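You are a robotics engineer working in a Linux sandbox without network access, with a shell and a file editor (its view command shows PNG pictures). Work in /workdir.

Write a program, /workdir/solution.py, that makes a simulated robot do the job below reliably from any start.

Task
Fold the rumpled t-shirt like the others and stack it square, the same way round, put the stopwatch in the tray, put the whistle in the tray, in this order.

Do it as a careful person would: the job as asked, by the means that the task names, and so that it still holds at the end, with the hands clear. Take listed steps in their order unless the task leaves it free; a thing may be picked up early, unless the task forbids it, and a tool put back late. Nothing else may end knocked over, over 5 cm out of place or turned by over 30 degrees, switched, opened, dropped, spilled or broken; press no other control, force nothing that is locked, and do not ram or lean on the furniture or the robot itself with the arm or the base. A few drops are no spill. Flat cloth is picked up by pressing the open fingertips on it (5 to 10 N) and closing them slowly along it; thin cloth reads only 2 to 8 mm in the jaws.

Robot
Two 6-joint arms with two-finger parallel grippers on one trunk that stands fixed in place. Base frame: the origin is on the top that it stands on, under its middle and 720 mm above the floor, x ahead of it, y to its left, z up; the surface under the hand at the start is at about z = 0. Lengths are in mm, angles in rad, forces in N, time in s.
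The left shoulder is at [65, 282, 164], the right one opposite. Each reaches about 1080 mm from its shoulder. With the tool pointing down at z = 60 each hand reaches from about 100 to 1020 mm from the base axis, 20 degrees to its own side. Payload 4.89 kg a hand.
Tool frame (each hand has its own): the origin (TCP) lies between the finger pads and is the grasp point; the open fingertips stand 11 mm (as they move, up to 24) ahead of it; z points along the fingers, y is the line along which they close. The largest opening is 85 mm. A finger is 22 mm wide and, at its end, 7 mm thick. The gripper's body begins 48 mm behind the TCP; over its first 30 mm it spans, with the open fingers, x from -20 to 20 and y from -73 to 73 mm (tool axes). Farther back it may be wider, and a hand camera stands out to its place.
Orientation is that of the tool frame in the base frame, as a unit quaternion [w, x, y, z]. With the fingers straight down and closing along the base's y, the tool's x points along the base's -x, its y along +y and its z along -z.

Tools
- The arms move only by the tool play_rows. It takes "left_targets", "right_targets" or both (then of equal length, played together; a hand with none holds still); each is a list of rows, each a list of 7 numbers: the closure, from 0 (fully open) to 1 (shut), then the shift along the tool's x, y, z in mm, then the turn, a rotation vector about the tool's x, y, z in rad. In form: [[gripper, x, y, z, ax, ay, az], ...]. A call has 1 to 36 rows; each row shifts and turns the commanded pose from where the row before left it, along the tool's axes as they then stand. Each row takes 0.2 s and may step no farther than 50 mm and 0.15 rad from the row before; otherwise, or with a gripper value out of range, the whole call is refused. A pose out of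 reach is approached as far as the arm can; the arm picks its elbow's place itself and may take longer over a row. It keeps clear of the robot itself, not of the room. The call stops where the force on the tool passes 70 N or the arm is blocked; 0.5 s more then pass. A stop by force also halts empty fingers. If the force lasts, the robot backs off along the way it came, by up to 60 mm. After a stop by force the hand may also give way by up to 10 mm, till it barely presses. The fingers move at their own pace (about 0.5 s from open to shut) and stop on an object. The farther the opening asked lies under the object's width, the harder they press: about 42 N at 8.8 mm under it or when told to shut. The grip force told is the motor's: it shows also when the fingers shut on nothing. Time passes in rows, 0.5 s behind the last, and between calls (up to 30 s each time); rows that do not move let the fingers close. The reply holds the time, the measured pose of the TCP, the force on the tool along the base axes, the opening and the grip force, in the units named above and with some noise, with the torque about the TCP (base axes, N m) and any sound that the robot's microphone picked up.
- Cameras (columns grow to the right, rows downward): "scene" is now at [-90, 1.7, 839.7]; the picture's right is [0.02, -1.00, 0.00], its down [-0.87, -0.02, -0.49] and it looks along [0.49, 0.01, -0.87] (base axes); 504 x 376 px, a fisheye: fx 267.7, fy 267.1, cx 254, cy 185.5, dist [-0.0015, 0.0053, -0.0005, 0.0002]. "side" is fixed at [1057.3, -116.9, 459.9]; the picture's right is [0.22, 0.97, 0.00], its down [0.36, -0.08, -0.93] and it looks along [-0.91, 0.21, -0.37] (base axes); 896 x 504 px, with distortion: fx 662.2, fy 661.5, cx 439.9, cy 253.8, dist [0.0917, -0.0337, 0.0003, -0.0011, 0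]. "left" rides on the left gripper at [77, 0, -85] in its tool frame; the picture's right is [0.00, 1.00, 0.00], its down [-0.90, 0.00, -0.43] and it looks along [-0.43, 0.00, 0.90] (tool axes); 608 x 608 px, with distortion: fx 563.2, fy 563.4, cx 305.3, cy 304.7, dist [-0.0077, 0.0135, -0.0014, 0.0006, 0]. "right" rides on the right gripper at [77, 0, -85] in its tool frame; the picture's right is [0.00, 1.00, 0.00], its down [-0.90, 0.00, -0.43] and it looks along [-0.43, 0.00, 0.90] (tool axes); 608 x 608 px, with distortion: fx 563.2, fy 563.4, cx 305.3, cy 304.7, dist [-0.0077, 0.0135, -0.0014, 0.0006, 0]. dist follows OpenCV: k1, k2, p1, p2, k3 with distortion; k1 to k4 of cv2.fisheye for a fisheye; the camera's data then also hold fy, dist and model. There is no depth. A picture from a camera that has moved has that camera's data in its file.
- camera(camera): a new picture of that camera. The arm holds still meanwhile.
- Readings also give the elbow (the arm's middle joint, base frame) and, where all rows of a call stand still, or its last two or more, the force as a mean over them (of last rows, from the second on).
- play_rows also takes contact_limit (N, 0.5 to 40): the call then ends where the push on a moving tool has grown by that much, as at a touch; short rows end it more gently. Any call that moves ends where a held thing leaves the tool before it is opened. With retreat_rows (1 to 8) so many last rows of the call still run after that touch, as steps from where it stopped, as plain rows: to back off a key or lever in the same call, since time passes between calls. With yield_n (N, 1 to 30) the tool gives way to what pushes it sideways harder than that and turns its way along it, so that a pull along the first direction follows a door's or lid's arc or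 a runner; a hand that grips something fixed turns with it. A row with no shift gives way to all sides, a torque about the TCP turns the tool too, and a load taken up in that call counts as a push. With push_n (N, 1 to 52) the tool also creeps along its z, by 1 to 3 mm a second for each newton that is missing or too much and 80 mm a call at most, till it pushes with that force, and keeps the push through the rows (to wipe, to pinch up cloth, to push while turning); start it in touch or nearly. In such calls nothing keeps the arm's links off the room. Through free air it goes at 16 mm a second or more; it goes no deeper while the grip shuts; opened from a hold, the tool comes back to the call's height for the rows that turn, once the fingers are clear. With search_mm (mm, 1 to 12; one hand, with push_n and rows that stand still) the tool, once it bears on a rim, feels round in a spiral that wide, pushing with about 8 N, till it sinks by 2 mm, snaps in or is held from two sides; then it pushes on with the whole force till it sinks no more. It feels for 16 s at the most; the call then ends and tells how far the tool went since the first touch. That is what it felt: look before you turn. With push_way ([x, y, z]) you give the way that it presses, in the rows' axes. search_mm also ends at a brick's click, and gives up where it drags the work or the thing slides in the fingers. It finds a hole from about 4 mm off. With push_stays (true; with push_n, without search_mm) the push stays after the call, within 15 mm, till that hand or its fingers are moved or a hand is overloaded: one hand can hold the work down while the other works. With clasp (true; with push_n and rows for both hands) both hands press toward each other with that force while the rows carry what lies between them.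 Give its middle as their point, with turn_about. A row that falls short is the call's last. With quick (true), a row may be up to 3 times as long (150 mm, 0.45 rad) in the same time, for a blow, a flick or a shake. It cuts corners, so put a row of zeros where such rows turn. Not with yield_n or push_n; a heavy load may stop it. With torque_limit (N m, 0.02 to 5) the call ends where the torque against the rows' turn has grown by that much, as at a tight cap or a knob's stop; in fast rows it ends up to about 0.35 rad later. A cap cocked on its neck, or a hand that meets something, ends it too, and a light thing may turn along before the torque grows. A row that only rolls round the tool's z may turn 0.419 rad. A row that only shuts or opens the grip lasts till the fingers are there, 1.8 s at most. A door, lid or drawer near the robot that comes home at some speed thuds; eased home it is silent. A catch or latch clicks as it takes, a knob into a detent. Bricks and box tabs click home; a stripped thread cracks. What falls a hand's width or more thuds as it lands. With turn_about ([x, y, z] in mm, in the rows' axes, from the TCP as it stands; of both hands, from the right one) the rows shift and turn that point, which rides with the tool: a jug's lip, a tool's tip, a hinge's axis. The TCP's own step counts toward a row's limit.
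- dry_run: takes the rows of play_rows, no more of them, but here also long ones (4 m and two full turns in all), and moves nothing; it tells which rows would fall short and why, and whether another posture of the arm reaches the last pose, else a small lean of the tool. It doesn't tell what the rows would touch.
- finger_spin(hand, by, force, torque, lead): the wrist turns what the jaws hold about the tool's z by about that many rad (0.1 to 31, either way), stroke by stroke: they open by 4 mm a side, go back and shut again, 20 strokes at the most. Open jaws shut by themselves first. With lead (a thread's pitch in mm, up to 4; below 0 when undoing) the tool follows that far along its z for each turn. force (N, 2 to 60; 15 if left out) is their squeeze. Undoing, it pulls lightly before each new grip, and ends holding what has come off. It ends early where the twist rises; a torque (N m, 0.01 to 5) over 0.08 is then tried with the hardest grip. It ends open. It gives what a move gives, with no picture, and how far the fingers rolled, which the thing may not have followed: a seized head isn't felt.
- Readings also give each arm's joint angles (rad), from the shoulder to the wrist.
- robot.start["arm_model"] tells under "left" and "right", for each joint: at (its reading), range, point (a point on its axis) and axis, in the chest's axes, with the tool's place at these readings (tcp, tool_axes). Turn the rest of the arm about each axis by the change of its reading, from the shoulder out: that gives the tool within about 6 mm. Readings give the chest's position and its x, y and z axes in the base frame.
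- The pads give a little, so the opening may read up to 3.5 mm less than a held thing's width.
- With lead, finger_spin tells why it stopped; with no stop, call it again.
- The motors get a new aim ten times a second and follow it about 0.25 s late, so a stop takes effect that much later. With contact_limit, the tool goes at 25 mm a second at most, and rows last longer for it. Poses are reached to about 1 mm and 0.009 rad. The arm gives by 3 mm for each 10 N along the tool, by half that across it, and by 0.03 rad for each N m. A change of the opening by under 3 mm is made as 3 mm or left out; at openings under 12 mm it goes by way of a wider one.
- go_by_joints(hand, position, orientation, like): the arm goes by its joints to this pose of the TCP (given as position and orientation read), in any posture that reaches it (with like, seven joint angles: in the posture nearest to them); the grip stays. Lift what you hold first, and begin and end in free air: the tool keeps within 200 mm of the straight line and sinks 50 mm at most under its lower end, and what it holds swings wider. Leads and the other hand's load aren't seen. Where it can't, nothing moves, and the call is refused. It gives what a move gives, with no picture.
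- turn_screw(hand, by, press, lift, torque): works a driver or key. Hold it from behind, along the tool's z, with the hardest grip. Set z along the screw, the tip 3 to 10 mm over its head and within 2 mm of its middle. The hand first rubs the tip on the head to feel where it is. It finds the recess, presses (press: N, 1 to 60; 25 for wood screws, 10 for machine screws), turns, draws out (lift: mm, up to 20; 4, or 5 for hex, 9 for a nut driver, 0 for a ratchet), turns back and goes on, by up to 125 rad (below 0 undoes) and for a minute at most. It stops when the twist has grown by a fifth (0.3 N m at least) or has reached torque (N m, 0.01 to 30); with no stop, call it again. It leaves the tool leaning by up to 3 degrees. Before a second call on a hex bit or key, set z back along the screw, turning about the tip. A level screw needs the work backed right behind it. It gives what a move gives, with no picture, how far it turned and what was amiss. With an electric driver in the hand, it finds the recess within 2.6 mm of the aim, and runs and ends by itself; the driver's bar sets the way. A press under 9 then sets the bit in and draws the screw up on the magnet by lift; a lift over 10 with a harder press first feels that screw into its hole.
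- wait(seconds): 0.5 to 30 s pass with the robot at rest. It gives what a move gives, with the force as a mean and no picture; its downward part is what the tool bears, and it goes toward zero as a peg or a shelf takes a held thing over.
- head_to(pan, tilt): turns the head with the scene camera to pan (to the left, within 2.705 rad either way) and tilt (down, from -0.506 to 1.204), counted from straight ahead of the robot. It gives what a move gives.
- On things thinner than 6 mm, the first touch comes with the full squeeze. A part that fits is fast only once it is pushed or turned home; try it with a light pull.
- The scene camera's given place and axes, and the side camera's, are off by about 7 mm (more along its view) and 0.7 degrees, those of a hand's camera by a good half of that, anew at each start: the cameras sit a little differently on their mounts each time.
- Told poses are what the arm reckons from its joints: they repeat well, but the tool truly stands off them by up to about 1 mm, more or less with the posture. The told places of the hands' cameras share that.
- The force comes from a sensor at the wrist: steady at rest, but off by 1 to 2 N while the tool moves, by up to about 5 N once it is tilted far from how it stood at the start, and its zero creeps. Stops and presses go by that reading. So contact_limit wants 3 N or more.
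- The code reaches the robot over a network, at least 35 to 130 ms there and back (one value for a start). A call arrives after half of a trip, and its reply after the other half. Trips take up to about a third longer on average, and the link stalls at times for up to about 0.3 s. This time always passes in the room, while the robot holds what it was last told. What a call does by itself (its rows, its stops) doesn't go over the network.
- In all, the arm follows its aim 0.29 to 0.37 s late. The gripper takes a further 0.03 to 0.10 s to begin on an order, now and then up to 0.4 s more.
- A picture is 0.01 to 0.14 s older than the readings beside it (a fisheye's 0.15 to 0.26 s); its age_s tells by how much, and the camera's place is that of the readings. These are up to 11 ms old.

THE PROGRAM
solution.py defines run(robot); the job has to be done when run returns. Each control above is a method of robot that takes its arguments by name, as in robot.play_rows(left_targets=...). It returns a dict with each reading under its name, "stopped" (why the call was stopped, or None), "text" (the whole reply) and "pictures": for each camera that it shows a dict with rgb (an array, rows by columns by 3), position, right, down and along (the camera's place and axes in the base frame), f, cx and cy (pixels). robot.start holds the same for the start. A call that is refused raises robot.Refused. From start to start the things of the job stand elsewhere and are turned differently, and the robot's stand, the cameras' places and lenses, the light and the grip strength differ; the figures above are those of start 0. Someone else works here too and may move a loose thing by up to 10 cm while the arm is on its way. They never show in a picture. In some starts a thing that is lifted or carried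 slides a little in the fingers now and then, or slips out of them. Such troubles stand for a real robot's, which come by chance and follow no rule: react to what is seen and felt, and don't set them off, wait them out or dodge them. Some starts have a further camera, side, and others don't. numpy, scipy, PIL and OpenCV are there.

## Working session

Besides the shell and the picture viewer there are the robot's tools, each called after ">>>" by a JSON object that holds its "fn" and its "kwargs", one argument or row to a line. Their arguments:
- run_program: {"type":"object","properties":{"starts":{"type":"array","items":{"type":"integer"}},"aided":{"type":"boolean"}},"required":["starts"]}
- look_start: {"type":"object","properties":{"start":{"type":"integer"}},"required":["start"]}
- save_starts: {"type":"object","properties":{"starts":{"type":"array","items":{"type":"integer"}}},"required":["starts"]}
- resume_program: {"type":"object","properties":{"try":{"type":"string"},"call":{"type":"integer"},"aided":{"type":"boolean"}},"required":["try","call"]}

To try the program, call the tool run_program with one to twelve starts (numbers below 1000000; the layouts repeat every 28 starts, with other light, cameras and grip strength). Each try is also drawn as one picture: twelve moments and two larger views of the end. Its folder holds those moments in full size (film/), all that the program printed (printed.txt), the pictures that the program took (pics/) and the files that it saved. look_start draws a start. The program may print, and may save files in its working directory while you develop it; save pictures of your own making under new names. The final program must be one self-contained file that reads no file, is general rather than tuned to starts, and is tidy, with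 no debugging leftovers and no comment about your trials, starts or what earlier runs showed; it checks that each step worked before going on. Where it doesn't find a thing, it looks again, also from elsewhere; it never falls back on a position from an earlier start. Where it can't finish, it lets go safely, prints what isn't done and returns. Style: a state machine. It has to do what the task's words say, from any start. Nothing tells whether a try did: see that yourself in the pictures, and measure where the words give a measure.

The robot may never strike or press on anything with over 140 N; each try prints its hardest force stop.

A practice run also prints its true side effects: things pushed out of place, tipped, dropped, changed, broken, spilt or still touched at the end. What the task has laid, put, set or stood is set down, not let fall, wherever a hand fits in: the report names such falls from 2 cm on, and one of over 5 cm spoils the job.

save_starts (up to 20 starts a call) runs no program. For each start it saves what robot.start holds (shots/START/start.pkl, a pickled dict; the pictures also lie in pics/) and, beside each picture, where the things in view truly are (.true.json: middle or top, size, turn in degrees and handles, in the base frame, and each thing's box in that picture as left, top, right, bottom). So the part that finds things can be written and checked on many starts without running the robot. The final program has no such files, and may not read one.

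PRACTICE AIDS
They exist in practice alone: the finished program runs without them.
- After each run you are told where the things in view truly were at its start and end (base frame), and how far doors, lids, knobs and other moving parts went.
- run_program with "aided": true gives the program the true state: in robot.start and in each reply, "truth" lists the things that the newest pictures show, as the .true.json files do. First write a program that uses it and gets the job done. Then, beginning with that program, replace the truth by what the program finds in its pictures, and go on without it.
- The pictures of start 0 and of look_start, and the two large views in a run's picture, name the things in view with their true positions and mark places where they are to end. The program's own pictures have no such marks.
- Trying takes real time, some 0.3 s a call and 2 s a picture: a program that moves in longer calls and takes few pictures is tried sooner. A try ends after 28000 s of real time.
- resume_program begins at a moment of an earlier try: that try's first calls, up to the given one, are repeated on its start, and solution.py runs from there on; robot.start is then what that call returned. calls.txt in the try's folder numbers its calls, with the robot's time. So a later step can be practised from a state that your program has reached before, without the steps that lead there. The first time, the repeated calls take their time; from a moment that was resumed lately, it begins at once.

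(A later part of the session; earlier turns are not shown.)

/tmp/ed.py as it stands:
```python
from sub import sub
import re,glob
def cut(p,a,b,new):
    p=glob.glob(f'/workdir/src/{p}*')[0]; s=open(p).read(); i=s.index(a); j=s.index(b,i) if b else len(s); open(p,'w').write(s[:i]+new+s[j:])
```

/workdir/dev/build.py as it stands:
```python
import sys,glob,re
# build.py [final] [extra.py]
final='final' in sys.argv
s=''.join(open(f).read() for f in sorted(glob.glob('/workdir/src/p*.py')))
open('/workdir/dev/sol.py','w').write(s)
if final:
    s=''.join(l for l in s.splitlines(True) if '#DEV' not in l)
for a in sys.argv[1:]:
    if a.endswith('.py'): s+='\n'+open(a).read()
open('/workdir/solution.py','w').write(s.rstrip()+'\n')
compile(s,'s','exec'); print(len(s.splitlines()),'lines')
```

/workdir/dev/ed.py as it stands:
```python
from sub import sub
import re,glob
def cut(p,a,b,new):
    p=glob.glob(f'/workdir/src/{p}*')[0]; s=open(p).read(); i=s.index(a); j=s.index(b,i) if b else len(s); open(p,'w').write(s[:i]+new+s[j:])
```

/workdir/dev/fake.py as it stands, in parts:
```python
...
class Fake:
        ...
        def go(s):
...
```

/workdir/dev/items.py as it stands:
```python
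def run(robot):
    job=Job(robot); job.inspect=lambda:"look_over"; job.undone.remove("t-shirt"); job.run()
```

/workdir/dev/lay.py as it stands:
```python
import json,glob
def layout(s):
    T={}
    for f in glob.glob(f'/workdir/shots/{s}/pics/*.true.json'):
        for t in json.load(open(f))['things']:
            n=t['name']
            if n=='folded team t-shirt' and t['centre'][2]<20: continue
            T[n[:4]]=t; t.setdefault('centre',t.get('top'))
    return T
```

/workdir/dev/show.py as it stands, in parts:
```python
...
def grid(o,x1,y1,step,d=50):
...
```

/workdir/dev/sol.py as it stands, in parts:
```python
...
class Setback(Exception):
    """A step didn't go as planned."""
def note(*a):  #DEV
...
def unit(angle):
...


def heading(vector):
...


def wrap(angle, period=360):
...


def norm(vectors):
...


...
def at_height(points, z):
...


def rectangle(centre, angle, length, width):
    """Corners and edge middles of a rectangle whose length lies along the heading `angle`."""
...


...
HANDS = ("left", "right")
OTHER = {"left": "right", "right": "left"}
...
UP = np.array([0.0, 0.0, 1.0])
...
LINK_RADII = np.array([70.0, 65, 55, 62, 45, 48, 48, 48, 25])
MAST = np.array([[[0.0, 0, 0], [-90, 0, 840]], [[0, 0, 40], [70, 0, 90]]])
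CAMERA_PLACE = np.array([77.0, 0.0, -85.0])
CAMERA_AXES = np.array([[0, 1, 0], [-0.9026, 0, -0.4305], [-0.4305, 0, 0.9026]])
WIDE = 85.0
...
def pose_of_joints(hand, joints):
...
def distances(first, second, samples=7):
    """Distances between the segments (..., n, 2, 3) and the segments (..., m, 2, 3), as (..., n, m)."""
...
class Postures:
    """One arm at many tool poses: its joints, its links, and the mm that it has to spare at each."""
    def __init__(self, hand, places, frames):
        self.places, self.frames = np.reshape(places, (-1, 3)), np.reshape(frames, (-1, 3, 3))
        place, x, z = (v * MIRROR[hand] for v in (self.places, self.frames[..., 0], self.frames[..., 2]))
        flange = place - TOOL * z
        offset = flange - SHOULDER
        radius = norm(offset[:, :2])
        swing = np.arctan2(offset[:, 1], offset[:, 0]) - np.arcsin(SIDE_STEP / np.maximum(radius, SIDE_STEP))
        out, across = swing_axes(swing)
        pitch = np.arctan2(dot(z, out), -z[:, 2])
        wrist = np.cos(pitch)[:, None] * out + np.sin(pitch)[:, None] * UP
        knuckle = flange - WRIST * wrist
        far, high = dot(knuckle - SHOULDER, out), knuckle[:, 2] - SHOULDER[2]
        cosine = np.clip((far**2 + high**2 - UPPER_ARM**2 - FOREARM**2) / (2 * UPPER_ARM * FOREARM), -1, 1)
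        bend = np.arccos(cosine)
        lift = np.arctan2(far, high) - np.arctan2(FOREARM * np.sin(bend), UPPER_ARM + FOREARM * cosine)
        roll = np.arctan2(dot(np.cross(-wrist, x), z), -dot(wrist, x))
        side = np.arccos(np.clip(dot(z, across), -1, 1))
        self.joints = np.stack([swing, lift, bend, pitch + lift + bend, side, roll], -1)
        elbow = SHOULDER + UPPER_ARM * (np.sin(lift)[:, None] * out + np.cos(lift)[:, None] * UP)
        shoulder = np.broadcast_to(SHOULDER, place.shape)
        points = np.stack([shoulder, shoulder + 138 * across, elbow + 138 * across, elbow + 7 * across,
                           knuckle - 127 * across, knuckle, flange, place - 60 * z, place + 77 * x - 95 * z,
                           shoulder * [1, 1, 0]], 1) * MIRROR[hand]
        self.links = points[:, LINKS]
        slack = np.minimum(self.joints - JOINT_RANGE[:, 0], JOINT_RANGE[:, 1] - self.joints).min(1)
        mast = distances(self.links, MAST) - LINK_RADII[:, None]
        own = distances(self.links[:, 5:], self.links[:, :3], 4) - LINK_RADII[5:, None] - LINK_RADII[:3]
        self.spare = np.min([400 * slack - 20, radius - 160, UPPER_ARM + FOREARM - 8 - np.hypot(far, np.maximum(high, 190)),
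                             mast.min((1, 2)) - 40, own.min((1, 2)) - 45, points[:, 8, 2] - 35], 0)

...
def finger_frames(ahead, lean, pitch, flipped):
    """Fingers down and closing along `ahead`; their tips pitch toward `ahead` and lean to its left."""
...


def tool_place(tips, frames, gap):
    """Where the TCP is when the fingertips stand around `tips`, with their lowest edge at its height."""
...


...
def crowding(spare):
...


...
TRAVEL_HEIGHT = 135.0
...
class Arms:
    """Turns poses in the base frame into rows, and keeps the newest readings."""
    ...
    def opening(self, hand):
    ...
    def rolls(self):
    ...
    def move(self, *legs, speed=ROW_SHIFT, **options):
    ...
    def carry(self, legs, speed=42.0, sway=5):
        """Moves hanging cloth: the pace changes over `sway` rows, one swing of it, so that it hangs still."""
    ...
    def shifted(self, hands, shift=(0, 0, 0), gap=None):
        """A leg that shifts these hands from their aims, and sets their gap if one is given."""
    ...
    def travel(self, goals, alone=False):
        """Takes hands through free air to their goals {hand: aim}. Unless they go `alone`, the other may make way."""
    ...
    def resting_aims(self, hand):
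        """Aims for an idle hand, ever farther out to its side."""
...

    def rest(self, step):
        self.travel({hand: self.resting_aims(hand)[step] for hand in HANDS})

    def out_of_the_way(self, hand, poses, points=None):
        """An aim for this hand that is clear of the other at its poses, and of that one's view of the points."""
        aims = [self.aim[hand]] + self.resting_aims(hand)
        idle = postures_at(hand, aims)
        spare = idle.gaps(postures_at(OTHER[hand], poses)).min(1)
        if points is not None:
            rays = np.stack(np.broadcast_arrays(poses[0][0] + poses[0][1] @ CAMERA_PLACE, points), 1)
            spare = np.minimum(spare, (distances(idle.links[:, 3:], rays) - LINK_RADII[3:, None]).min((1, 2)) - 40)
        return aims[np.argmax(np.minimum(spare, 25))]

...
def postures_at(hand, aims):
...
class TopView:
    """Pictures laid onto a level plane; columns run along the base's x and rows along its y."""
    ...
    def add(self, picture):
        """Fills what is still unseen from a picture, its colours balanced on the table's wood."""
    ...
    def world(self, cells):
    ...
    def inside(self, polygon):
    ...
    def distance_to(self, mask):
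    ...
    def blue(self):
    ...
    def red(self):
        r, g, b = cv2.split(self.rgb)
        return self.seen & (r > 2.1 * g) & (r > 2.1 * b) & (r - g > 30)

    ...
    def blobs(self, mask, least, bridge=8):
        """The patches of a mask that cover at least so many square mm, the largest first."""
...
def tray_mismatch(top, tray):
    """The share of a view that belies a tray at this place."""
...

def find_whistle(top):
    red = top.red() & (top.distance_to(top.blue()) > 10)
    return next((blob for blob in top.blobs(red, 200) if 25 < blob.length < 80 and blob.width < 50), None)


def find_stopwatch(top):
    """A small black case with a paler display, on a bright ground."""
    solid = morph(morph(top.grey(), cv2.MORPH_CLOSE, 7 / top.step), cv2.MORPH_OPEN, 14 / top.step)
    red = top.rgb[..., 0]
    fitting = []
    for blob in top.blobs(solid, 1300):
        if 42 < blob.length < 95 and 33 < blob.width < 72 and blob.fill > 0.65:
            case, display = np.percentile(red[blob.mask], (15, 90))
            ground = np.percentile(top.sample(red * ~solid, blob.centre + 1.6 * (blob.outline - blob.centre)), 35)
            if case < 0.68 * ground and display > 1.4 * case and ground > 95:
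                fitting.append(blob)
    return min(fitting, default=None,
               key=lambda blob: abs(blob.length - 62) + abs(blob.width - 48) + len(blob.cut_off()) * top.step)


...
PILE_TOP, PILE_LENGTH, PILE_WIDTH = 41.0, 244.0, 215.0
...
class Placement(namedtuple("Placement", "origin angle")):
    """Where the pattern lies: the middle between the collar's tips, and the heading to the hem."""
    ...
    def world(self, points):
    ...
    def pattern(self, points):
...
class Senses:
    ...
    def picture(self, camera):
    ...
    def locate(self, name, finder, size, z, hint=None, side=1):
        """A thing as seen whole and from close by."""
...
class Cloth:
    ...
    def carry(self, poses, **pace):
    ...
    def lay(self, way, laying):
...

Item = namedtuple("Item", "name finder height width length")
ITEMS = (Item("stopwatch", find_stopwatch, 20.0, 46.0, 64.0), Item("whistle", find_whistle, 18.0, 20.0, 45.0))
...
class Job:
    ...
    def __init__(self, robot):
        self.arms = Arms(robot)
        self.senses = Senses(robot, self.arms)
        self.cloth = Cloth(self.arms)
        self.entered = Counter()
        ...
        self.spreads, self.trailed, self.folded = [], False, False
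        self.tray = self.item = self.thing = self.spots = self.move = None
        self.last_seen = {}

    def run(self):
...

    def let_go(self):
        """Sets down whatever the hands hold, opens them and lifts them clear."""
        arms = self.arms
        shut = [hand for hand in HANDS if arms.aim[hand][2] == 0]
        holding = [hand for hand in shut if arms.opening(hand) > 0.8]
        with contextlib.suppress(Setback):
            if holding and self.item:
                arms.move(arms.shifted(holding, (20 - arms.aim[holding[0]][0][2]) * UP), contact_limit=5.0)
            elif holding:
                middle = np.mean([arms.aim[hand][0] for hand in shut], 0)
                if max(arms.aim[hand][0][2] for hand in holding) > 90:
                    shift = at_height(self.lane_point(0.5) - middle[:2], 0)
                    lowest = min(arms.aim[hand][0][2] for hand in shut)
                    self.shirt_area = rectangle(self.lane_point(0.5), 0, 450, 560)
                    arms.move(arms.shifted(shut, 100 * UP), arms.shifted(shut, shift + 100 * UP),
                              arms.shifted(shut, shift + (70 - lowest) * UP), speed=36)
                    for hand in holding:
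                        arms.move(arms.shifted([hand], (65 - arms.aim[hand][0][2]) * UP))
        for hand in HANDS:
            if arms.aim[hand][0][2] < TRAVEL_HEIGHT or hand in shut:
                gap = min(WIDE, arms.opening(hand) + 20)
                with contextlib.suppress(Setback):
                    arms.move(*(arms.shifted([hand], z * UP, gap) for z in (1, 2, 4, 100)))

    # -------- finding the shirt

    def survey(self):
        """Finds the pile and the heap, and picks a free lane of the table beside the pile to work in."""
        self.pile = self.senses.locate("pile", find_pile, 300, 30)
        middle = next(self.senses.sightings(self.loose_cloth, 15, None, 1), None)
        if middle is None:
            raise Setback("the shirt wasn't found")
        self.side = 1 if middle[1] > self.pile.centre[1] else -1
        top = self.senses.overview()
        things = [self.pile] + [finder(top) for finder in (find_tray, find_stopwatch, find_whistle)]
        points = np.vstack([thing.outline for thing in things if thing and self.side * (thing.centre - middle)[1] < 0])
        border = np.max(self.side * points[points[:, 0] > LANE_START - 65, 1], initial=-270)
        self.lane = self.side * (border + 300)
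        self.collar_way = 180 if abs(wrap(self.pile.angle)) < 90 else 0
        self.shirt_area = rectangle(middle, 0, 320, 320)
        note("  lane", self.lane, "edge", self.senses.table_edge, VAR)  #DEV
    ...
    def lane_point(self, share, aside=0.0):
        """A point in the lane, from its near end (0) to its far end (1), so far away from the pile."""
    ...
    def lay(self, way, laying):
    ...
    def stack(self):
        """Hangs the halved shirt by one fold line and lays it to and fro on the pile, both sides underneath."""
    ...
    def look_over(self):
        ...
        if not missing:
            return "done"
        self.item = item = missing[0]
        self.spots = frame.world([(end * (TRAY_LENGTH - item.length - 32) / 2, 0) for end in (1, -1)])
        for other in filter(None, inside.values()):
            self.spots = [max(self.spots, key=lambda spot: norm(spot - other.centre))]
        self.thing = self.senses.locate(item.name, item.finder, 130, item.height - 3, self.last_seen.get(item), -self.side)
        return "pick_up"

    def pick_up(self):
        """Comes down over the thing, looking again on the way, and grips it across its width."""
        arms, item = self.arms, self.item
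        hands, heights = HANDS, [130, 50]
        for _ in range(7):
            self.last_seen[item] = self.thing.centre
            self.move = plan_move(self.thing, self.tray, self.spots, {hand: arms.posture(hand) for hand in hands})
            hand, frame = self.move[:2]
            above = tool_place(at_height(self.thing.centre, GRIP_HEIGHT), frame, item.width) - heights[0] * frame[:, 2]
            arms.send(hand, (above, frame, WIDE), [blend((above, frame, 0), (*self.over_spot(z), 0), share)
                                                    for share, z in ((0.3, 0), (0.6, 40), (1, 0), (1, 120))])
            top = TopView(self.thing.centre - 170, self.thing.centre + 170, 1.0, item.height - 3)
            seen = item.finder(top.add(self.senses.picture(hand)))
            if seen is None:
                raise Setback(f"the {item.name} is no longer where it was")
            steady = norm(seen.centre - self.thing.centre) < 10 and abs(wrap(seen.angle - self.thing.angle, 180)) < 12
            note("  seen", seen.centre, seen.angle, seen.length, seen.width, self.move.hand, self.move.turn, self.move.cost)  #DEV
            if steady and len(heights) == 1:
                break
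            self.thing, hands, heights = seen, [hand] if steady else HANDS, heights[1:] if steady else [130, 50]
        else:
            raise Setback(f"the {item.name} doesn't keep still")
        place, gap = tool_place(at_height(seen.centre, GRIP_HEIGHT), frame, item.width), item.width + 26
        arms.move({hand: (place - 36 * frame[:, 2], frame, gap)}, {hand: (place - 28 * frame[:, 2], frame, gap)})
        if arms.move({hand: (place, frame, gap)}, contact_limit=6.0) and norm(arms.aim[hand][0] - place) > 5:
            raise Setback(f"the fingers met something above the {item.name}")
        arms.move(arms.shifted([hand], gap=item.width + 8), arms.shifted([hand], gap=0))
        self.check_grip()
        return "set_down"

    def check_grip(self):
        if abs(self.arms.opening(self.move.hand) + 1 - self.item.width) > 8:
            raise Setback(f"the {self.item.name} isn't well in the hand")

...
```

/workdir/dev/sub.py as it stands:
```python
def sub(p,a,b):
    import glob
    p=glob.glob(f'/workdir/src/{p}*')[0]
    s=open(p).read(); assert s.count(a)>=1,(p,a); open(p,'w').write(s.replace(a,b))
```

View /workdir/v/a.png

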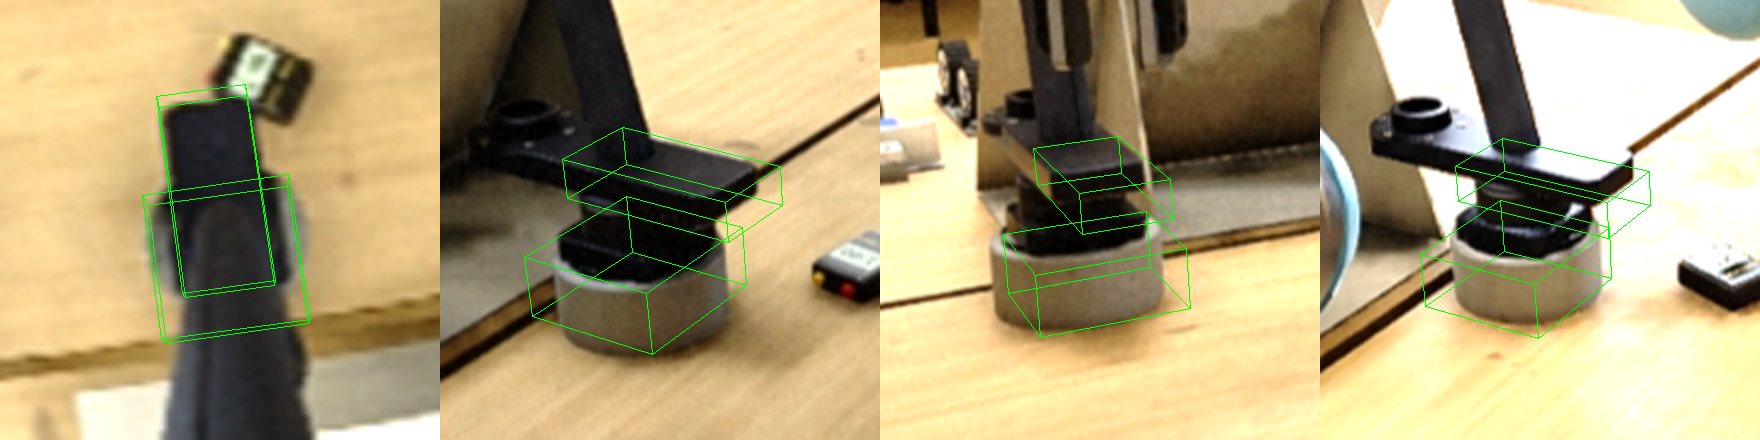

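```bash
cd /workdir; grep -h 'mismatch\|touched' runs/016*/log.txt | tr '\n' ';' | cut -c1-900; echo; cat > /tmp/e.py <<'E'
from ed import *
cut('p5','Item = namedtuple("Item"',None,'''# ---------------------------------------------------------------- planning a small thing's move

# A grip closes at an angle to the thing's length, on a width that may read as little as `least`.
Grip = namedtuple("Grip", "angle width least dislike")
Item = namedtuple("Item", "name finder height grips")
ITEMS = (Item("stopwatch", find_stopwatch, 20.0, (Grip(90, 46.0, 38, 0), Grip(0, 66.0, 57, 14))),
         Item("whistle", find_whistle, 18.0, (Grip(90, 22.0, 3, 0), Grip(72, 22.0, 3, 1), Grip(108, 22.0, 3, 1))))
TRAY_LENGTH, TRAY_WIDTH, TRAY_RIM, TRAY_FLOOR = 160.0, 115.0, 30.0, 4.0
GRIP_HEIGHT, LOOKS = 3.0, (130.0, 50.0)

Box = namedtuple("Box", "placement length width top bottom", defaults=(-100.0,))
MAST_FOOT = [Box(Placement(np.zeros(2), 0), 86, 86, 42), Box(Placement(np.zeros(2), 0), 164, 50, 100, 82)]

# The poses of a move lead from the grip to the tray's floor; `idle` is the other hand's aim meanwhile.
Move = namedtuple("Move", "cost hand grip manner poses idle")


def tray_walls(tray):
    corners = rectangle(tray.centre, tray.angle, TRAY_LENGTH - 3, TRAY_WIDTH - 3)[::2]
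    return [Box(Placement((a + b) / 2, heading(b - a)), norm(b - a), 3, TRAY_RIM)
            for a, b in zip(corners, np.roll(corners, 1, 0))]


def gripper_hull(gap, held=None):
    """Points on the outside of the gripper, its camera and the thing of width `held`, in the tool frame."""
    levels = [(11, gap / 2 + 7, 20), (11, gap / 2 + 9, 5), (12, gap / 2 + 14, -12), (14, gap / 2 + 22, -30),
              (20, gap / 2 + 30, -50), (20, gap / 2 + 30, -75), (20, gap / 4, -50), (36, 22, -90), (36, 22, -130)]
    levels += [(33, held / 2, 20), (33, held / 2, 8)] if held else []
    points = [(a * x, b * y, z) for x, y, z in levels for a in (1, -1) for b in (1, -1)]
    return np.array(points + list(itertools.product((58, 98), (-22, 22), (-82, -112))))


def clearance(points, boxes):
    """How far the nearest of the points (..., n, 3) keeps from the boxes."""
    least = np.inf
    for placement, length, width, top, bottom in boxes:
        along, across = np.moveaxis(np.abs(placement.pattern(points[..., :2])) - (length / 2, width / 2), -1, 0)
        beyond = np.stack([along, across, np.maximum(points[..., 2] - top, bottom - points[..., 2])], -1)
        least = np.minimum(least, (norm(np.maximum(beyond, 0)) + np.minimum(beyond.max(-1), 0)).min(-1))
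    return least


def tightness(postures, hull, boxes):
    """The cost of each posture for lack of room, for the arm and for the gripper's hull."""
    room = clearance(postures.places[:, None] + hull @ postures.frames.swapaxes(1, 2), boxes)
    return crowding(postures.spare - 5) + crowding(2 * room - 8)


def plan_move(arms, item, thing, tray, obstacles, biases):
    """The roomiest way to take a thing to the tray; `biases` add to the cost of a manner (hand, flipped, lean)."""
    boxes = MAST_FOOT + tray_walls(tray) + obstacles
    spots = np.array(list(itertools.product((-36, -20, 20, 36), (-16, 0, 16), range(0, 360, 45))), float)
    places = Placement(tray.centre, tray.angle).world(spots[:, :2])
    options = []
    for grip, hand, flipped, lean in itertools.product(item.grips, HANDS, (0, 1), range(-60, 61, 12)):
        frame = finger_frames(thing.angle + grip.angle, lean, 0, flipped)
        place = tool_place(at_height(thing.centre, GRIP_HEIGHT), frame, grip.width)
        taking = Postures(hand, place - np.outer((0, *LOOKS), frame[:, 2]), [frame] * 3)
        slant = math.degrees(math.acos(-frame[2] @ CAMERA_AXES[2] / norm(CAMERA_AXES[2])))
        cost = (grip.dislike + biases[hand, flipped, lean] + (lean / 22)**2 + max(0, slant - 40) / 3
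                + 0.3 * abs(taking.joints[0, 5] - arms.rolls()[hand])
                + tightness(taking, gripper_hull(min(WIDE, grip.width + 24)), boxes).max())
        options.append((cost, hand, grip, (hand, flipped, lean), [(place, frame)], None))
    best = Move(150.0, *[None] * 5)
    for option in map(Move._make, sorted(options, key=lambda option: option[0])):
        if option.cost >= best.cost:
            break
        hand, flipped, lean = option.manner
        turns = wrap(tray.angle + spots[:, 2] - thing.angle - option.grip.angle)
        frames = finger_frames(tray.angle + spots[:, 2], lean, 0, flipped)
        setting = Postures(hand, tool_place(at_height(places, GRIP_HEIGHT + TRAY_FLOOR), frames, option.grip.width), frames)
        costs = option.cost + np.abs(turns) / 120 + (36 - np.abs(spots[:, 0])) / 16
        costs += tightness(setting, gripper_hull(option.grip.width + 14, option.grip.width), boxes)
        for k in np.argsort(costs)[:8]:
            if costs[k] < best.cost:
                moves = carryings(arms, option._replace(cost=costs[k]), setting.places[k], turns[k], boxes)
                best = min(best, *moves, key=lambda move: move.cost)
    if best.hand is None:
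        raise Setback(f"no hand can take the {item.name} to the tray")
    return best


def carryings(arms, move, goal, turn, boxes):
    """The move with its way from the grip to a goal: low and straight, low and bent away from the robot, or high."""
    (place, frame), = move.poses
    shares = np.linspace(0, 1, 9)
    frames = Rotation.from_euler("z", turn * shares[:, None], degrees=True).as_matrix() @ frame
    aims = arms.idle_aims(OTHER[move.hand])
    idle = postures_at(OTHER[move.hand], aims)
    for bend, height in ((0, TRAY_RIM + 14), (40, TRAY_RIM + 14), (90, TRAY_RIM + 14), (30, PILE_TOP + 70)):
        lifted = place + height * frame[:, 2] / frame[2, 2]
        places = np.linspace(lifted, at_height(goal, lifted[2]), len(shares)) + np.outer(4 * shares * (1 - shares), (bend, 0, 0))
        poses = [(place, frame), *zip(places, frames), (goal, frames[-1])]
        way = postures_at(move.hand, poses + [(place - LOOKS[0] * frame[:, 2], frame), (goal + 110 * UP, frames[-1])])
        gaps = np.minimum(way.gaps(idle), idle.gaps(way).T).min(0)
        cost = move.cost + bend / 100 + (height - TRAY_RIM) / 8 + norm(goal - place) / 400 + crowding(gaps.max() - 5)
        cost += tightness(way, gripper_hull(move.grip.width, move.grip.width), boxes)[1:].max()
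        cost += 500 * (np.abs(np.diff(way.joints[:len(poses), 5])).max() > 2.6)
        yield move._replace(cost=cost, poses=poses, idle=aims[np.argmax(np.minimum(gaps, 30))])
''')
sub('p1','mast = distances(self.links, MAST) - LINK_RADII[:, None]','mast = distances(self.links, MAST) - LINK_RADII[:, None] - MAST_RADII')
sub('p1','mast.min((1, 2)) - 40,','mast.min((1, 2)),')
sub('p1','[[0, 0, 40], [70, 0, 90]]])\n','[[0, 0, 40], [60, 0, 90]]])\nMAST_RADII = np.array([40.0, 20.0])\n')
sub('p2','''    def rest(self, step):''','''    def idle_aims(self, hand):
        """Aims where a hand may wait: where it is, at rest, or drawn up high."""
        roll = np.clip(self.rolls()[hand], -2.2, 2.2)
        high = [(*pose_of_joints(hand, (swing, -0.35, 1.5, 1.15, math.pi / 2, roll)), self.aim[hand][2]) for swing in (0.3, 0.7)]
        return [self.aim[hand]] + self.resting_aims(hand) + high

    def rest(self, step):''')
sub('p2','aims = [self.aim[hand]] + self.resting_aims(hand)','aims = self.idle_aims(hand)')
cut('p6','        self.item = item = missing[0]','def run(robot):','''        self.item = item = missing[0]
        self.obstacles = [Box(Placement(self.pile.centre, self.pile.angle), PILE_LENGTH + 20, PILE_WIDTH + 16, PILE_TOP + 40)]
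        self.obstacles += [Box(Placement(other.centre, other.angle), other.length, other.width, TRAY_FLOOR + 20)
                           for other in inside.values() if other]
        self.thing = self.senses.locate(item.name, item.finder, 130, item.height / 2, self.last_seen.get(item), -self.side)
        return "pick_up"

    def pick_up(self):
        """Comes down over the thing, looking again on the way, and grips it."""
        arms, item = self.arms, self.item
        self.move = move = plan_move(arms, item, self.thing, self.tray, self.obstacles, self.biases[item])
        note("  move", move.cost, move.manner, move.grip, move.poses[-1][0])  #DEV
        hand, frame = move.hand, move.poses[0][1]
        place, gap = move.poses[0][0], min(WIDE, move.grip.width + 24)
        self.biases[item][move.manner] += 6
        for distance in LOOKS:
            arms.travel({hand: (place - distance * frame[:, 2], frame, WIDE), OTHER[hand]: move.idle})
            top = TopView(self.thing.centre - 170, self.thing.centre + 170, 1.0, item.height / 2)
            seen = item.finder(top.add(self.senses.picture(hand)))
            self.last_seen[item] = (seen or self.thing).centre
            if seen: note("  seen", seen.centre, seen.angle, seen.length, seen.width, [t["centre"] + [t["yaw"]] for t in self.senses.truth or [] if t["name"] == item.name])  #DEV
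            if seen is None or norm(seen.centre - self.thing.centre) > 14 or abs(wrap(seen.angle - self.thing.angle, 180)) > 20:
                raise Setback(f"the {item.name} is no longer where it was")
            place = tool_place(at_height(seen.centre, GRIP_HEIGHT), frame, move.grip.width)
        arms.move({hand: (place - 38 * frame[:, 2], frame, gap)}, {hand: (place - 30 * frame[:, 2], frame, gap)})
        if arms.move({hand: (place, frame, gap)}, contact_limit=6.0) and norm(arms.aim[hand][0] - place) > 5:
            raise Setback(f"the fingers met something above the {item.name}")
        arms.move(arms.shifted([hand], gap=move.grip.width + 8), arms.shifted([hand], gap=0))
        self.check_grip()
        return "set_down"

    def check_grip(self):
        if not self.move.grip.least < self.arms.opening(self.move.hand) < self.move.grip.width + 8:
            raise Setback(f"the {self.item.name} isn't well in the hand")

    def set_down(self):
        """Carries the thing low to the tray, lowers it till it bears on the floor, and lets go."""
        arms, hand = self.arms, self.move.hand
        _, *way, (place, frame) = self.move.poses
        arms.carry([{hand: pose} for pose in way], speed=30, sway=2)
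        self.check_grip()
        top = TopView(self.tray.centre - 170, self.tray.centre + 170, 1.0, TRAY_RIM).add(self.senses.picture(hand))
        note("  tray mismatch", tray_mismatch(top, self.tray))  #DEV
        if tray_mismatch(top, self.tray) > 0.12 * self.entered["set_down"]:
            raise Setback("the tray is no longer where it was")
        touched = arms.move({hand: (place - 3 * UP, frame)}, contact_limit=4.0)
        note("  touched", touched, arms.aim[hand][0][2] - place[2])  #DEV
        if arms.aim[hand][0][2] > place[2] + 14:
            raise Setback(f"the {self.item.name} met something above the tray's floor")
        gap = min(WIDE, arms.opening(hand) + 14)
        arms.move(arms.shifted([hand], 0.8 * UP * touched), arms.shifted([hand], 0.8 * UP * touched, gap),
                  *(arms.shifted([hand], z * UP, gap) for z in (4, 20, 110)))
        self.last_seen[self.item] = place[:2]
        return "look_over"


''')
sub('p6','''        self.tray = self.item = self.thing = self.spots = self.move = None
        self.last_seen = {}
''','''        self.tray = self.item = self.thing = self.obstacles = self.move = None
        self.last_seen, self.biases = {}, {item: Counter() for item in ITEMS}
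''')
cut('p6','    def let_go(self):','    # -------- finding the shirt','''    def let_go(self):
        """Sets down whatever the hands hold, opens them and lifts them clear."""
        arms = self.arms
        shut = [hand for hand in HANDS if arms.aim[hand][2] == 0]
        with contextlib.suppress(Setback):
            if shut and self.item:
                self.put_back(shut[0])
            elif shut:
                self.lower_cloth(shut)
        for hand in HANDS:
            if arms.aim[hand][0][2] < TRAVEL_HEIGHT or hand in shut:
                gap, back = min(WIDE, arms.opening(hand) + 20), -arms.aim[hand][1][:, 2]
                with contextlib.suppress(Setback):
                    arms.move(*(arms.shifted([hand], distance * back, gap) for distance in (1, 2, 4, 100)))

    def put_back(self, hand):
        """Takes a small thing that is still in the hand back to where it lay."""
        arms, poses = self.arms, self.move.poses
        self.last_seen[self.item] = arms.aim[hand][0][:2]
        if arms.opening(hand) > 2:
            self.last_seen[self.item] = poses[0][0][:2]
            reached = np.argmin([norm(place - arms.aim[hand][0]) for place, _ in poses[:-1]])
            if reached:
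                arms.move(*({hand: pose} for pose in poses[reached:0:-1]), speed=30)
                arms.move({hand: poses[0]}, contact_limit=5.0)

    def lower_cloth(self, hands):
        """Brings cloth that hangs from a hand down over the lane."""
        arms = self.arms
        holding = [hand for hand in hands if arms.opening(hand) > 0.8 and arms.aim[hand][0][2] > 90]
        if holding:
            places = np.array([arms.aim[hand][0] for hand in hands])
            shift = at_height(self.lane_point(0.5) - places.mean(0)[:2], 0)
            self.shirt_area = rectangle(self.lane_point(0.5), 0, 450, 560)
            arms.move(arms.shifted(hands, 100 * UP), arms.shifted(hands, shift + 100 * UP),
                      arms.shifted(hands, shift + (70 - places[:, 2].min()) * UP), speed=36)
            for hand in holding:
                arms.move(arms.shifted([hand], (65 - arms.aim[hand][0][2]) * UP))

''')
sub('p3','(r > 2.1 * g) & (r > 2.1 * b) & (r - g > 30)','(r > 1.9 * g) & (r > 1.9 * b) & (r - g > 30) & (b > 0.45 * g)')
cut('p3','def find_whistle(top):','def find_stopwatch','''def find_whistle(top):
    """A small red thing; its centre is that of its barrel, its angle the heading of its mouthpiece."""
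    for blob in top.blobs(top.red() & (top.distance_to(top.blue()) > 10), 260, 4):
        if 25 < blob.length < 90 and blob.width < 55:
            depth = top.distance_to(~blob.mask)
            blob.centre = top.grid[depth > 0.85 * depth.max()][:, :2].mean(0)
            apart = norm(blob.points - blob.centre)
            blob.angle = heading(blob.points[norm(blob.points - blob.points[np.argmax(apart)]) < 12].mean(0) - blob.centre)
            return blob
    return None


''')
sub('p3','if case < 0.68 * ground and display > 1.4 * case and ground > 95:','if case < (0.68 if display > 1.4 * case else 0.4) * ground and ground > 60:')
E
PYTHONPATH=dev:$PYTHONPATH python3 /tmp/e.py; python3 dev/build.py dev/items.py
cat > dev/pm.py <<'E'
import sys; sys.path.insert(0,'/workdir/dev')
from fake import *
from lay import layout
import os; os.chdir('/tmp/f')
from types import SimpleNamespace as NS
rng=np.random.default_rng(int(sys.argv[1]))
J=float(sys.argv[2]) if len(sys.argv)>2 else 0
PILES={2:(62,-195,-90),16:(92,-198,-90),7:(495,384,67),19:(500,170,95)}
for s in range(28):
    L=layout(s); arms=Arms(Fake(s)); 
    p=PILES.get(s) or (*L['fold']['centre'][:2],L['fold']['yaw'])
    obs=[Box(Placement(np.array(p[:2]),p[2]-90),264,231,81)]
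    tray=NS(centre=np.array(L['matc']['centre'][:2]),angle=L['matc']['yaw']); out=[]
    for item,k,da in zip(ITEMS,('stop','whis'),(90,0)):
        th=NS(centre=np.array(L[k]['centre'][:2]),angle=L[k]['yaw']+da)
        for _ in range(50 if J else 0):
            c=th.centre+unit(rng.uniform(0,360))*rng.uniform(40,J)
            if clearance(at_height([c],5),MAST_FOOT+obs+[Box(Placement(tray.centre,tray.angle),160,115,30)])>45 and norm(c-(60,420))>130 and c[0]>60: th.centre=c; break
        t=time.time()
        try: m=plan_move(arms,item,th,tray,obs,Counter())
        except Setback as e: out.append(f'{k} {th.centre.round()} NONE'); continue
        t=time.time()-t
        w=postures_at(m.hand,m.poses); idle=postures_at(OTHER[m.hand],[m.idle]); boxes=MAST_FOOT+tray_walls(tray)+obs
        room=lambda i,h:clearance(w.places[i]+h@w.frames[i].T,boxes)
        tip=w.places[-1]+22*w.frames[-1][:,2]
        try: arms.travel({m.hand:(m.poses[0][0]-130*m.poses[0][1][:,2],m.poses[0][1],85.),OTHER[m.hand]:m.idle}); arms.carry([{m.hand:q} for q in m.poses]); arms.move(arms.shifted([m.hand],110*UP)); arms.rest(1); ok=''
        except Setback as e: ok='NOWAY'
        out.append(f"{k} {m.cost:4.1f} {m.hand[0]}{m.manner[1]} {m.manner[2]:3d} g{m.grip.angle:3d} sp{w.spare.min():3.0f} gap{w.gaps(idle).min():4.0f} z{m.idle[0][2]:.0f} room{room(0,gripper_hull(m.grip.width+24)):3.0f},{room(-1,gripper_hull(m.grip.width+14,m.grip.width)):3.0f} {t:.1f}s {ok}")
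        obs=obs+[Box(Placement(tip[:2],heading(w.frames[-1][:,1])+m.grip.angle),68,50,24)]
    print(f'{s:2d}',' | '.join(out))
E
python3 dev/pm.py 0
```

```text
  tray mismatch 0.0;  touched True 4.04;  tray mismatch 0.0;  touched True 4.44;  tray mismatch 0.0;  touched True 3.95;  tray mismatch 0.0;  touched True 4.64;  tray mismatch 0.02;  touched True 4.45;  tray mismatch 0.0;  touched True 4.04;  tray mismatch 0.0;  touched True 6.75;  tray mismatch 0.0;  touched True 3.44;  tray mismatch 0.03;  touched True 4.46;  tray mismatch 0.0;  touched True 4.54;

1604 lines
 0 stop  3.3 r0   0 g 90 sp 56 gap  45 z481 room 45, 15 1.2s  | whis 16.0 r0 -24 g108 sp 12 gap  58 z481 room 68,  4 3.8s 
 1 stop 12.6 r1  48 g 90 sp 16 gap  57 z481 room 12,  8 0.7s  | whis  6.2 r0 -12 g 90 sp 30 gap  79 z481 room 86,  8 5.4s 
 2 stop 19.5 l1   0 g  0 sp 67 gap  71 z481 room 16,  7 2.5s  | whis 14.1 r1  36 g108 sp 40 gap 366 z257 room 51,  4 3.0s 
 3 stop  6.0 r0 -12 g 90 sp 27 gap  18 z481 room 27, 16 1.1s  | whis 11.0 r1  24 g108 sp 25 gap  39 z481 room 37,  4 2.3s 
 4 stop  5.0 r0  12 g 90 sp 23 gap  62 z262 room 30, 16 0.8s  | whis  7.4 r1 -12 g 90 sp 46 gap  31 z481 room 45,  4 2.1s 
 5 stop  3.7 r0   0 g 90 sp 52 gap  41 z481 room 68, 15 1.8s  | whis 17.7 r1 -24 g 90 sp 36 gap  32 z481 room 19,  4 3.0s 
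 6 stop  3.5 r1   0 g 90 sp 48 gap  26 z257 room 19, 15 2.1s  | whis 10.7 l1  36 g 90 sp 27 gap 350 z257 room105,  5 4.7s 
 7 stop  7.2 l1  24 g 90 sp 16 gap 230 z336 room 34, 12 1.0s  | whis  3.8 l1   0 g 90 sp 30 gap 334 z257 room 46, 11 2.3s 
 8 stop  6.9 r0  12 g 90 sp 16 gap  22 z481 room 58, 13 0.8s  | whis 14.1 l1  36 g108 sp 38 gap 119 z257 room 26,  4 2.5s 
 9 stop  3.9 r0   0 g 90 sp 30 gap  24 z481 room 15, 15 1.9s  | whis 31.7 r0 -12 g 90 sp 34 gap  27 z481 room 39, -3 7.7s 
10 stop  3.6 r0   0 g 90 sp 85 gap  43 z257 room 16, 15 2.1s  | whis 11.7 r0 -36 g 90 sp 31 gap  51 z481 room 14,  5 2.3s 
11 stop  3.8 r0   0 g 90 sp 35 gap  25 z481 room 22, 15 1.0s  | whis 12.6 l0 -36 g 90 sp 27 gap 384 z257 room 59,  4 2.3s 
12 stop  4.5 r1   0 g 90 sp 32 gap  38 z481 room108, 17 2.2s  | whis  8.9 r1 -12 g 90 sp 41 gap  55 z481 room 49,  4 2.5s 
13 stop  5.4 r1  12 g 90 sp 15 gap  56 z481 room 19, 16 1.8s  | whis  7.0 r1   0 g 90 sp 48 gap  43 z481 room 52,  5 2.6s 
14 stop  3.2 r1   0 g 90 sp 65 gap  42 z257 room 36, 15 1.6s  | whis 13.0 l0 -36 g 90 sp  8 gap 258 z257 room133,  4 3.9s 
15 stop  3.9 r0  12 g 90 sp 32 gap  71 z481 room 70, 16 0.9s  | whis  7.2 r0   0 g 90 sp 59 gap  61 z481 room 18,  5 1.7s 
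16 stop  3.6 r0   0 g 90 sp 38 gap 147 z364 room 68, 15 2.3s  | whis 10.8 r0 -36 g 90 sp115 gap 137 z257 room 85,  5 5.7s 
17 stop  3.7 r1   0 g 90 sp 56 gap  65 z481 room 73, 15 1.4s  | whis 13.7 l0 -36 g 90 sp 75 gap 130 z257 room 24,  4 4.4s 
18 stop  7.9 r1  24 g 90 sp 11 gap  30 z257 room 25, 15 1.4s  | whis  8.6 r0  12 g 90 sp 35 gap  28 z481 room 35,  4 1.9s 
19 stop  4.0 r0   0 g 90 sp 53 gap  38 z257 room 21, 15 2.3s  | whis 13.7 l1  36 g 90 sp 18 gap 385 z257 room 24,  5 1.9s 
20 stop  4.5 r0   0 g 90 sp 32 gap  21 z481 room 33, 15 1.7s  | whis 16.5 l0 -36 g 90 sp 13 gap 390 z257 room143,  4 2.5s 
21 stop  4.8 l0 -12 g 90 sp 25 gap 204 z263 room 11, 14 1.6s  | whis 14.1 l0 -36 g 90 sp 43 gap 202 z257 room 81,  4 2.9s 
22 stop  4.8 r0  12 g 90 sp 34 gap  43 z481 room 41, 13 1.5s  | whis 11.1 l1  36 g 90 sp 98 gap 262 z257 room116,  5 3.5s 
23 stop  4.1 r0   0 g 90 sp 32 gap  34 z481 room 34, 17 2.1s  | whis  8.7 r0   0 g 90 sp 48 gap  20 z481 room 87,  5 6.2s 
24 stop  8.1 l1  36 g 90 sp 32 gap 138 z298 room 15, 13 1.0s  | whis  7.8 r1   0 g 90 sp 65 gap  71 z481 room 28,  5 4.5s 
25 stop  4.0 l0 -12 g 90 sp 28 gap 161 z264 room 42, 14 2.2s  | whis 31.5 l0 -48 g 90 sp 39 gap 371 z257 room106,  1 9.4s 
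26 stop  3.8 r0   0 g 90 sp 62 gap  38 z257 room 40, 17 2.6s  | whis  8.3 r1   0 g 90 sp 49 gap  54 z481 room 28,  5 2.4s 
27 stop  9.2 l1  36 g 90 sp 11 gap 174 z339 room 31, 13 0.7s  | whis  8.4 r1  12 g 90 sp 38 gap  36 z481 room 81,  4 5.5s 
```

```bash
cd /workdir; cat > /tmp/e.py <<'E'
from ed import *
cut('p5','Item = namedtuple("Item"','TRAY_LENGTH, TRAY_WIDTH, TRAY_RIM','''Item = namedtuple("Item", "name finder outline height grips")
ITEMS = (Item("stopwatch", find_stopwatch, ((-33, 0, 33), (-23, 23)), 20.0, (Grip(90, 46, 38, 0), Grip(0, 66, 57, 16))),
         Item("whistle", find_whistle, ((-11, 12, 35), (-11, 11)), 18.0, (Grip(80, 22, 3, 0), Grip(100, 22, 3, 0))))
''')
cut('p5','def gripper_hull(','def clearance','''def gripper_hull(gap):
    """Points on the outside of the gripper and its camera, in the tool frame."""
    levels = [(11, gap / 2 + 7, 20), (11, gap / 2 + 9, 5), (12, gap / 2 + 14, -12), (14, gap / 2 + 22, -30),
              (20, gap / 2 + 30, -50), (20, gap / 2 + 30, -75), (20, gap / 4, -50), (36, 22, -90), (36, 22, -130)]
    points = [(a * x, b * y, z) for x, y, z in levels for a in (1, -1) for b in (1, -1)]
    return np.array(points + list(itertools.product((58, 98), (-22, 22), (-82, -112))))


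''')
sub('p5','itertools.product((-36, -20, 20, 36), (-16, 0, 16), range(0, 360, 45))','itertools.product((-42, -30, -18, 18, 30, 42), (-14, 0, 14), range(0, 360, 45))')
sub('p5','''    options = []
    for grip, hand''','''    outline = Placement(thing.centre, thing.angle).world(list(itertools.product(*item.outline)))
    body = np.vstack([at_height(outline, 0), at_height(outline, item.height)])
    options = []
    for grip, hand''')
cut('p5','        hand, flipped, lean = option.manner','    if best.hand is None','''        (hand, flipped, lean), (place, frame), width = option.manner, option.poses[0], option.grip.width
        load = (body - place) @ frame
        turns = wrap(tray.angle + spots[:, 2] - thing.angle - option.grip.angle)
        frames = finger_frames(tray.angle + spots[:, 2], lean, 0, flipped)
        setting = Postures(hand, tool_place(at_height(places, GRIP_HEIGHT + TRAY_FLOOR), frames, width), frames)
        costs = option.cost + np.abs(turns) / 120 + 3 * (np.abs(spots[:, 0]) < 25)
        costs += tightness(setting, np.vstack([gripper_hull(width + 12), load]), boxes)
        for k in np.argsort(costs)[:6]:
            if costs[k] < best.cost:
                moves = carryings(arms, option._replace(cost=costs[k]), load, setting.places[k], turns[k], boxes)
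                best = min(best, *moves, key=lambda move: move.cost)
''')
sub('p5','def carryings(arms, move, goal, turn, boxes):','def carryings(arms, move, load, goal, turn, boxes):')
sub('p5','gripper_hull(move.grip.width, move.grip.width), boxes)[1:]','np.vstack([gripper_hull(move.grip.width), load]), boxes)[1:]')
sub('p5',' + norm(goal - place) / 400 + crowding',' + crowding')
sub('p6','PILE_LENGTH + 20, PILE_WIDTH + 16, PILE_TOP + 40','PILE_LENGTH + 6, PILE_WIDTH + 6, PILE_TOP + 32')
sub('p6','arms.opening(hand) + 14','arms.opening(hand) + 13')
E
PYTHONPATH=dev:$PYTHONPATH python3 /tmp/e.py; python3 dev/build.py dev/items.py; sed -i 's/264,231,81/250,221,73/; s/gripper_hull(m.grip.width+14,m.grip.width)/gripper_hull(m.grip.width+12)/' dev/pm.py; (python3 dev/pm.py 1 100 > /tmp/pm1.txt &) ; python3 dev/pm.py 0; sleep 20; awk '$3>12 || /NONE|NOWAY/ || /whis +(1[2-9]|[2-9][0-9])/' /tmp/pm1.txt
```

```text
1606 lines
 0 stop  2.1 r0   0 g 90 sp 56 gap  49 z481 room 45, 16 0.8s  | whis  5.0 r1 -12 g100 sp 32 gap  72 z481 room 72, 11 1.4s 
 1 stop 10.8 r1  48 g 90 sp 16 gap  37 z257 room 12,  9 0.3s  | whis  4.4 r1 -12 g 80 sp 34 gap  42 z481 room 31,  9 2.7s 
 2 stop  5.5 r1  24 g 90 sp 52 gap 162 z358 room  6, 13 0.2s  | whis  4.1 l1 -12 g100 sp 31 gap  59 z481 room 42,  9 1.0s 
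 3 stop  5.0 r0 -12 g 90 sp 27 gap  18 z481 room 27, 15 0.7s  | whis  5.3 l0 -24 g 80 sp 25 gap 361 z257 room 90,  9 1.4s 
 4 stop  3.8 r0  12 g 90 sp 23 gap  76 z262 room 30, 15 0.5s  | whis  3.8 r1 -12 g100 sp 48 gap  34 z481 room 52,  9 1.2s 
 5 stop  2.1 r0   0 g 90 sp 54 gap  45 z481 room 68, 16 0.8s  | whis  7.3 r1 -12 g 80 sp 19 gap   9 z481 room 20,  9 1.7s 
 6 stop  2.5 r1   0 g 90 sp 48 gap  32 z481 room 19, 16 1.4s  | whis  3.9 r1 -12 g100 sp 61 gap  41 z481 room 71,  9 1.7s 
 7 stop  5.0 l1  24 g 90 sp 16 gap 230 z336 room 44, 13 0.8s  | whis  4.1 l1 -12 g 80 sp 25 gap 312 z257 room 56,  9 1.1s 
 8 stop  5.2 r0  12 g 90 sp 16 gap  22 z481 room 67, 15 0.6s  | whis  3.5 l1   0 g 80 sp 36 gap 227 z257 room 43,  9 1.7s 
 9 stop  2.2 l0 -12 g 90 sp 30 gap 178 z366 room 44, 15 0.9s  | whis  4.6 r0  12 g 80 sp 49 gap  19 z481 room 15,  9 2.5s 
10 stop  2.6 r0   0 g 90 sp 85 gap  53 z257 room 16, 16 1.4s  | whis  3.9 r1 -12 g100 sp 41 gap  44 z481 room 22,  9 1.5s 
11 stop  2.1 r0   0 g 90 sp 39 gap  51 z481 room 22, 16 0.5s  | whis  4.0 r0  12 g100 sp 39 gap  62 z481 room 24,  9 1.5s 
12 stop  2.9 r0   0 g 90 sp 36 gap  39 z481 room 64, 16 1.2s  | whis  4.1 r1 -12 g100 sp 35 gap  51 z481 room 47, 11 1.5s 
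13 stop  3.9 r1  12 g 90 sp 15 gap  42 z257 room 19, 15 0.9s  | whis  3.9 r0  12 g100 sp 46 gap  68 z481 room 61,  9 2.7s 
14 stop  2.5 r1 -12 g 90 sp 56 gap  40 z481 room 41, 15 1.2s  | whis  4.6 l0 -24 g 80 sp 40 gap 224 z257 room171,  9 1.2s 
15 stop  2.7 l0 -12 g 90 sp 32 gap 182 z259 room119, 15 0.5s  | whis  3.7 r0  12 g 80 sp 67 gap  59 z481 room 15,  9 2.7s 
16 stop  2.1 r0   0 g 90 sp 76 gap 147 z364 room 78, 16 1.2s  | whis  3.4 r0   0 g100 sp 29 gap 198 z257 room 79,  9 4.1s 
17 stop  1.9 r1   0 g 90 sp 56 gap  66 z481 room 81, 16 0.6s  | whis  3.8 r0  12 g100 sp 68 gap  44 z481 room 29, 15 2.8s 
18 stop  5.6 r1  24 g 90 sp 11 gap  33 z284 room 25, 13 0.6s  | whis  5.0 r0  12 g 80 sp 41 gap  30 z481 room 43,  9 1.3s 
19 stop  2.4 r0   0 g 90 sp 57 gap  38 z257 room 30, 16 1.3s  | whis  6.5 l1  24 g 80 sp 46 gap 294 z257 room 18,  7 1.4s 
20 stop  2.8 r0   0 g 90 sp 35 gap  21 z481 room 33, 16 0.9s  | whis  6.6 l0 -24 g 80 sp 20 gap 354 z257 room136,  9 1.4s 
21 stop  3.3 l0 -12 g 90 sp 26 gap 204 z263 room 11, 15 0.7s  | whis  4.0 r0   0 g 80 sp 48 gap  38 z481 room 67, 14 2.0s 
22 stop  3.2 r0  12 g 90 sp 34 gap  43 z481 room 41, 15 0.7s  | whis  4.4 r1 -12 g100 sp 42 gap  52 z481 room 79,  9 1.6s 
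23 stop  2.8 r1   0 g 90 sp 30 gap  36 z481 room 64, 16 1.3s  | whis  4.3 r1 -12 g100 sp 68 gap  70 z481 room 69,  9 2.0s 
24 stop  5.4 l1  36 g 90 sp 32 gap 138 z298 room 15, 12 0.2s  | whis  4.1 r1 -12 g 80 sp 57 gap  59 z481 room 15, 11 2.7s 
25 stop  2.4 l0 -12 g 90 sp 38 gap 161 z264 room 42, 15 1.2s  | whis  4.9 r0  12 g100 sp 44 gap  29 z481 room 65,  9 1.5s 
26 stop  2.4 r0   0 g 90 sp 61 gap  32 z257 room 40, 16 1.4s  | whis  3.9 r0 -12 g100 sp 74 gap  38 z481 room 42, 11 2.3s 
27 stop  8.0 l1  36 g 90 sp 11 gap 102 z339 room 31, 12 0.5s  | whis  3.9 l1  12 g100 sp 26 gap 262 z257 room 89,  9 2.7s 
```

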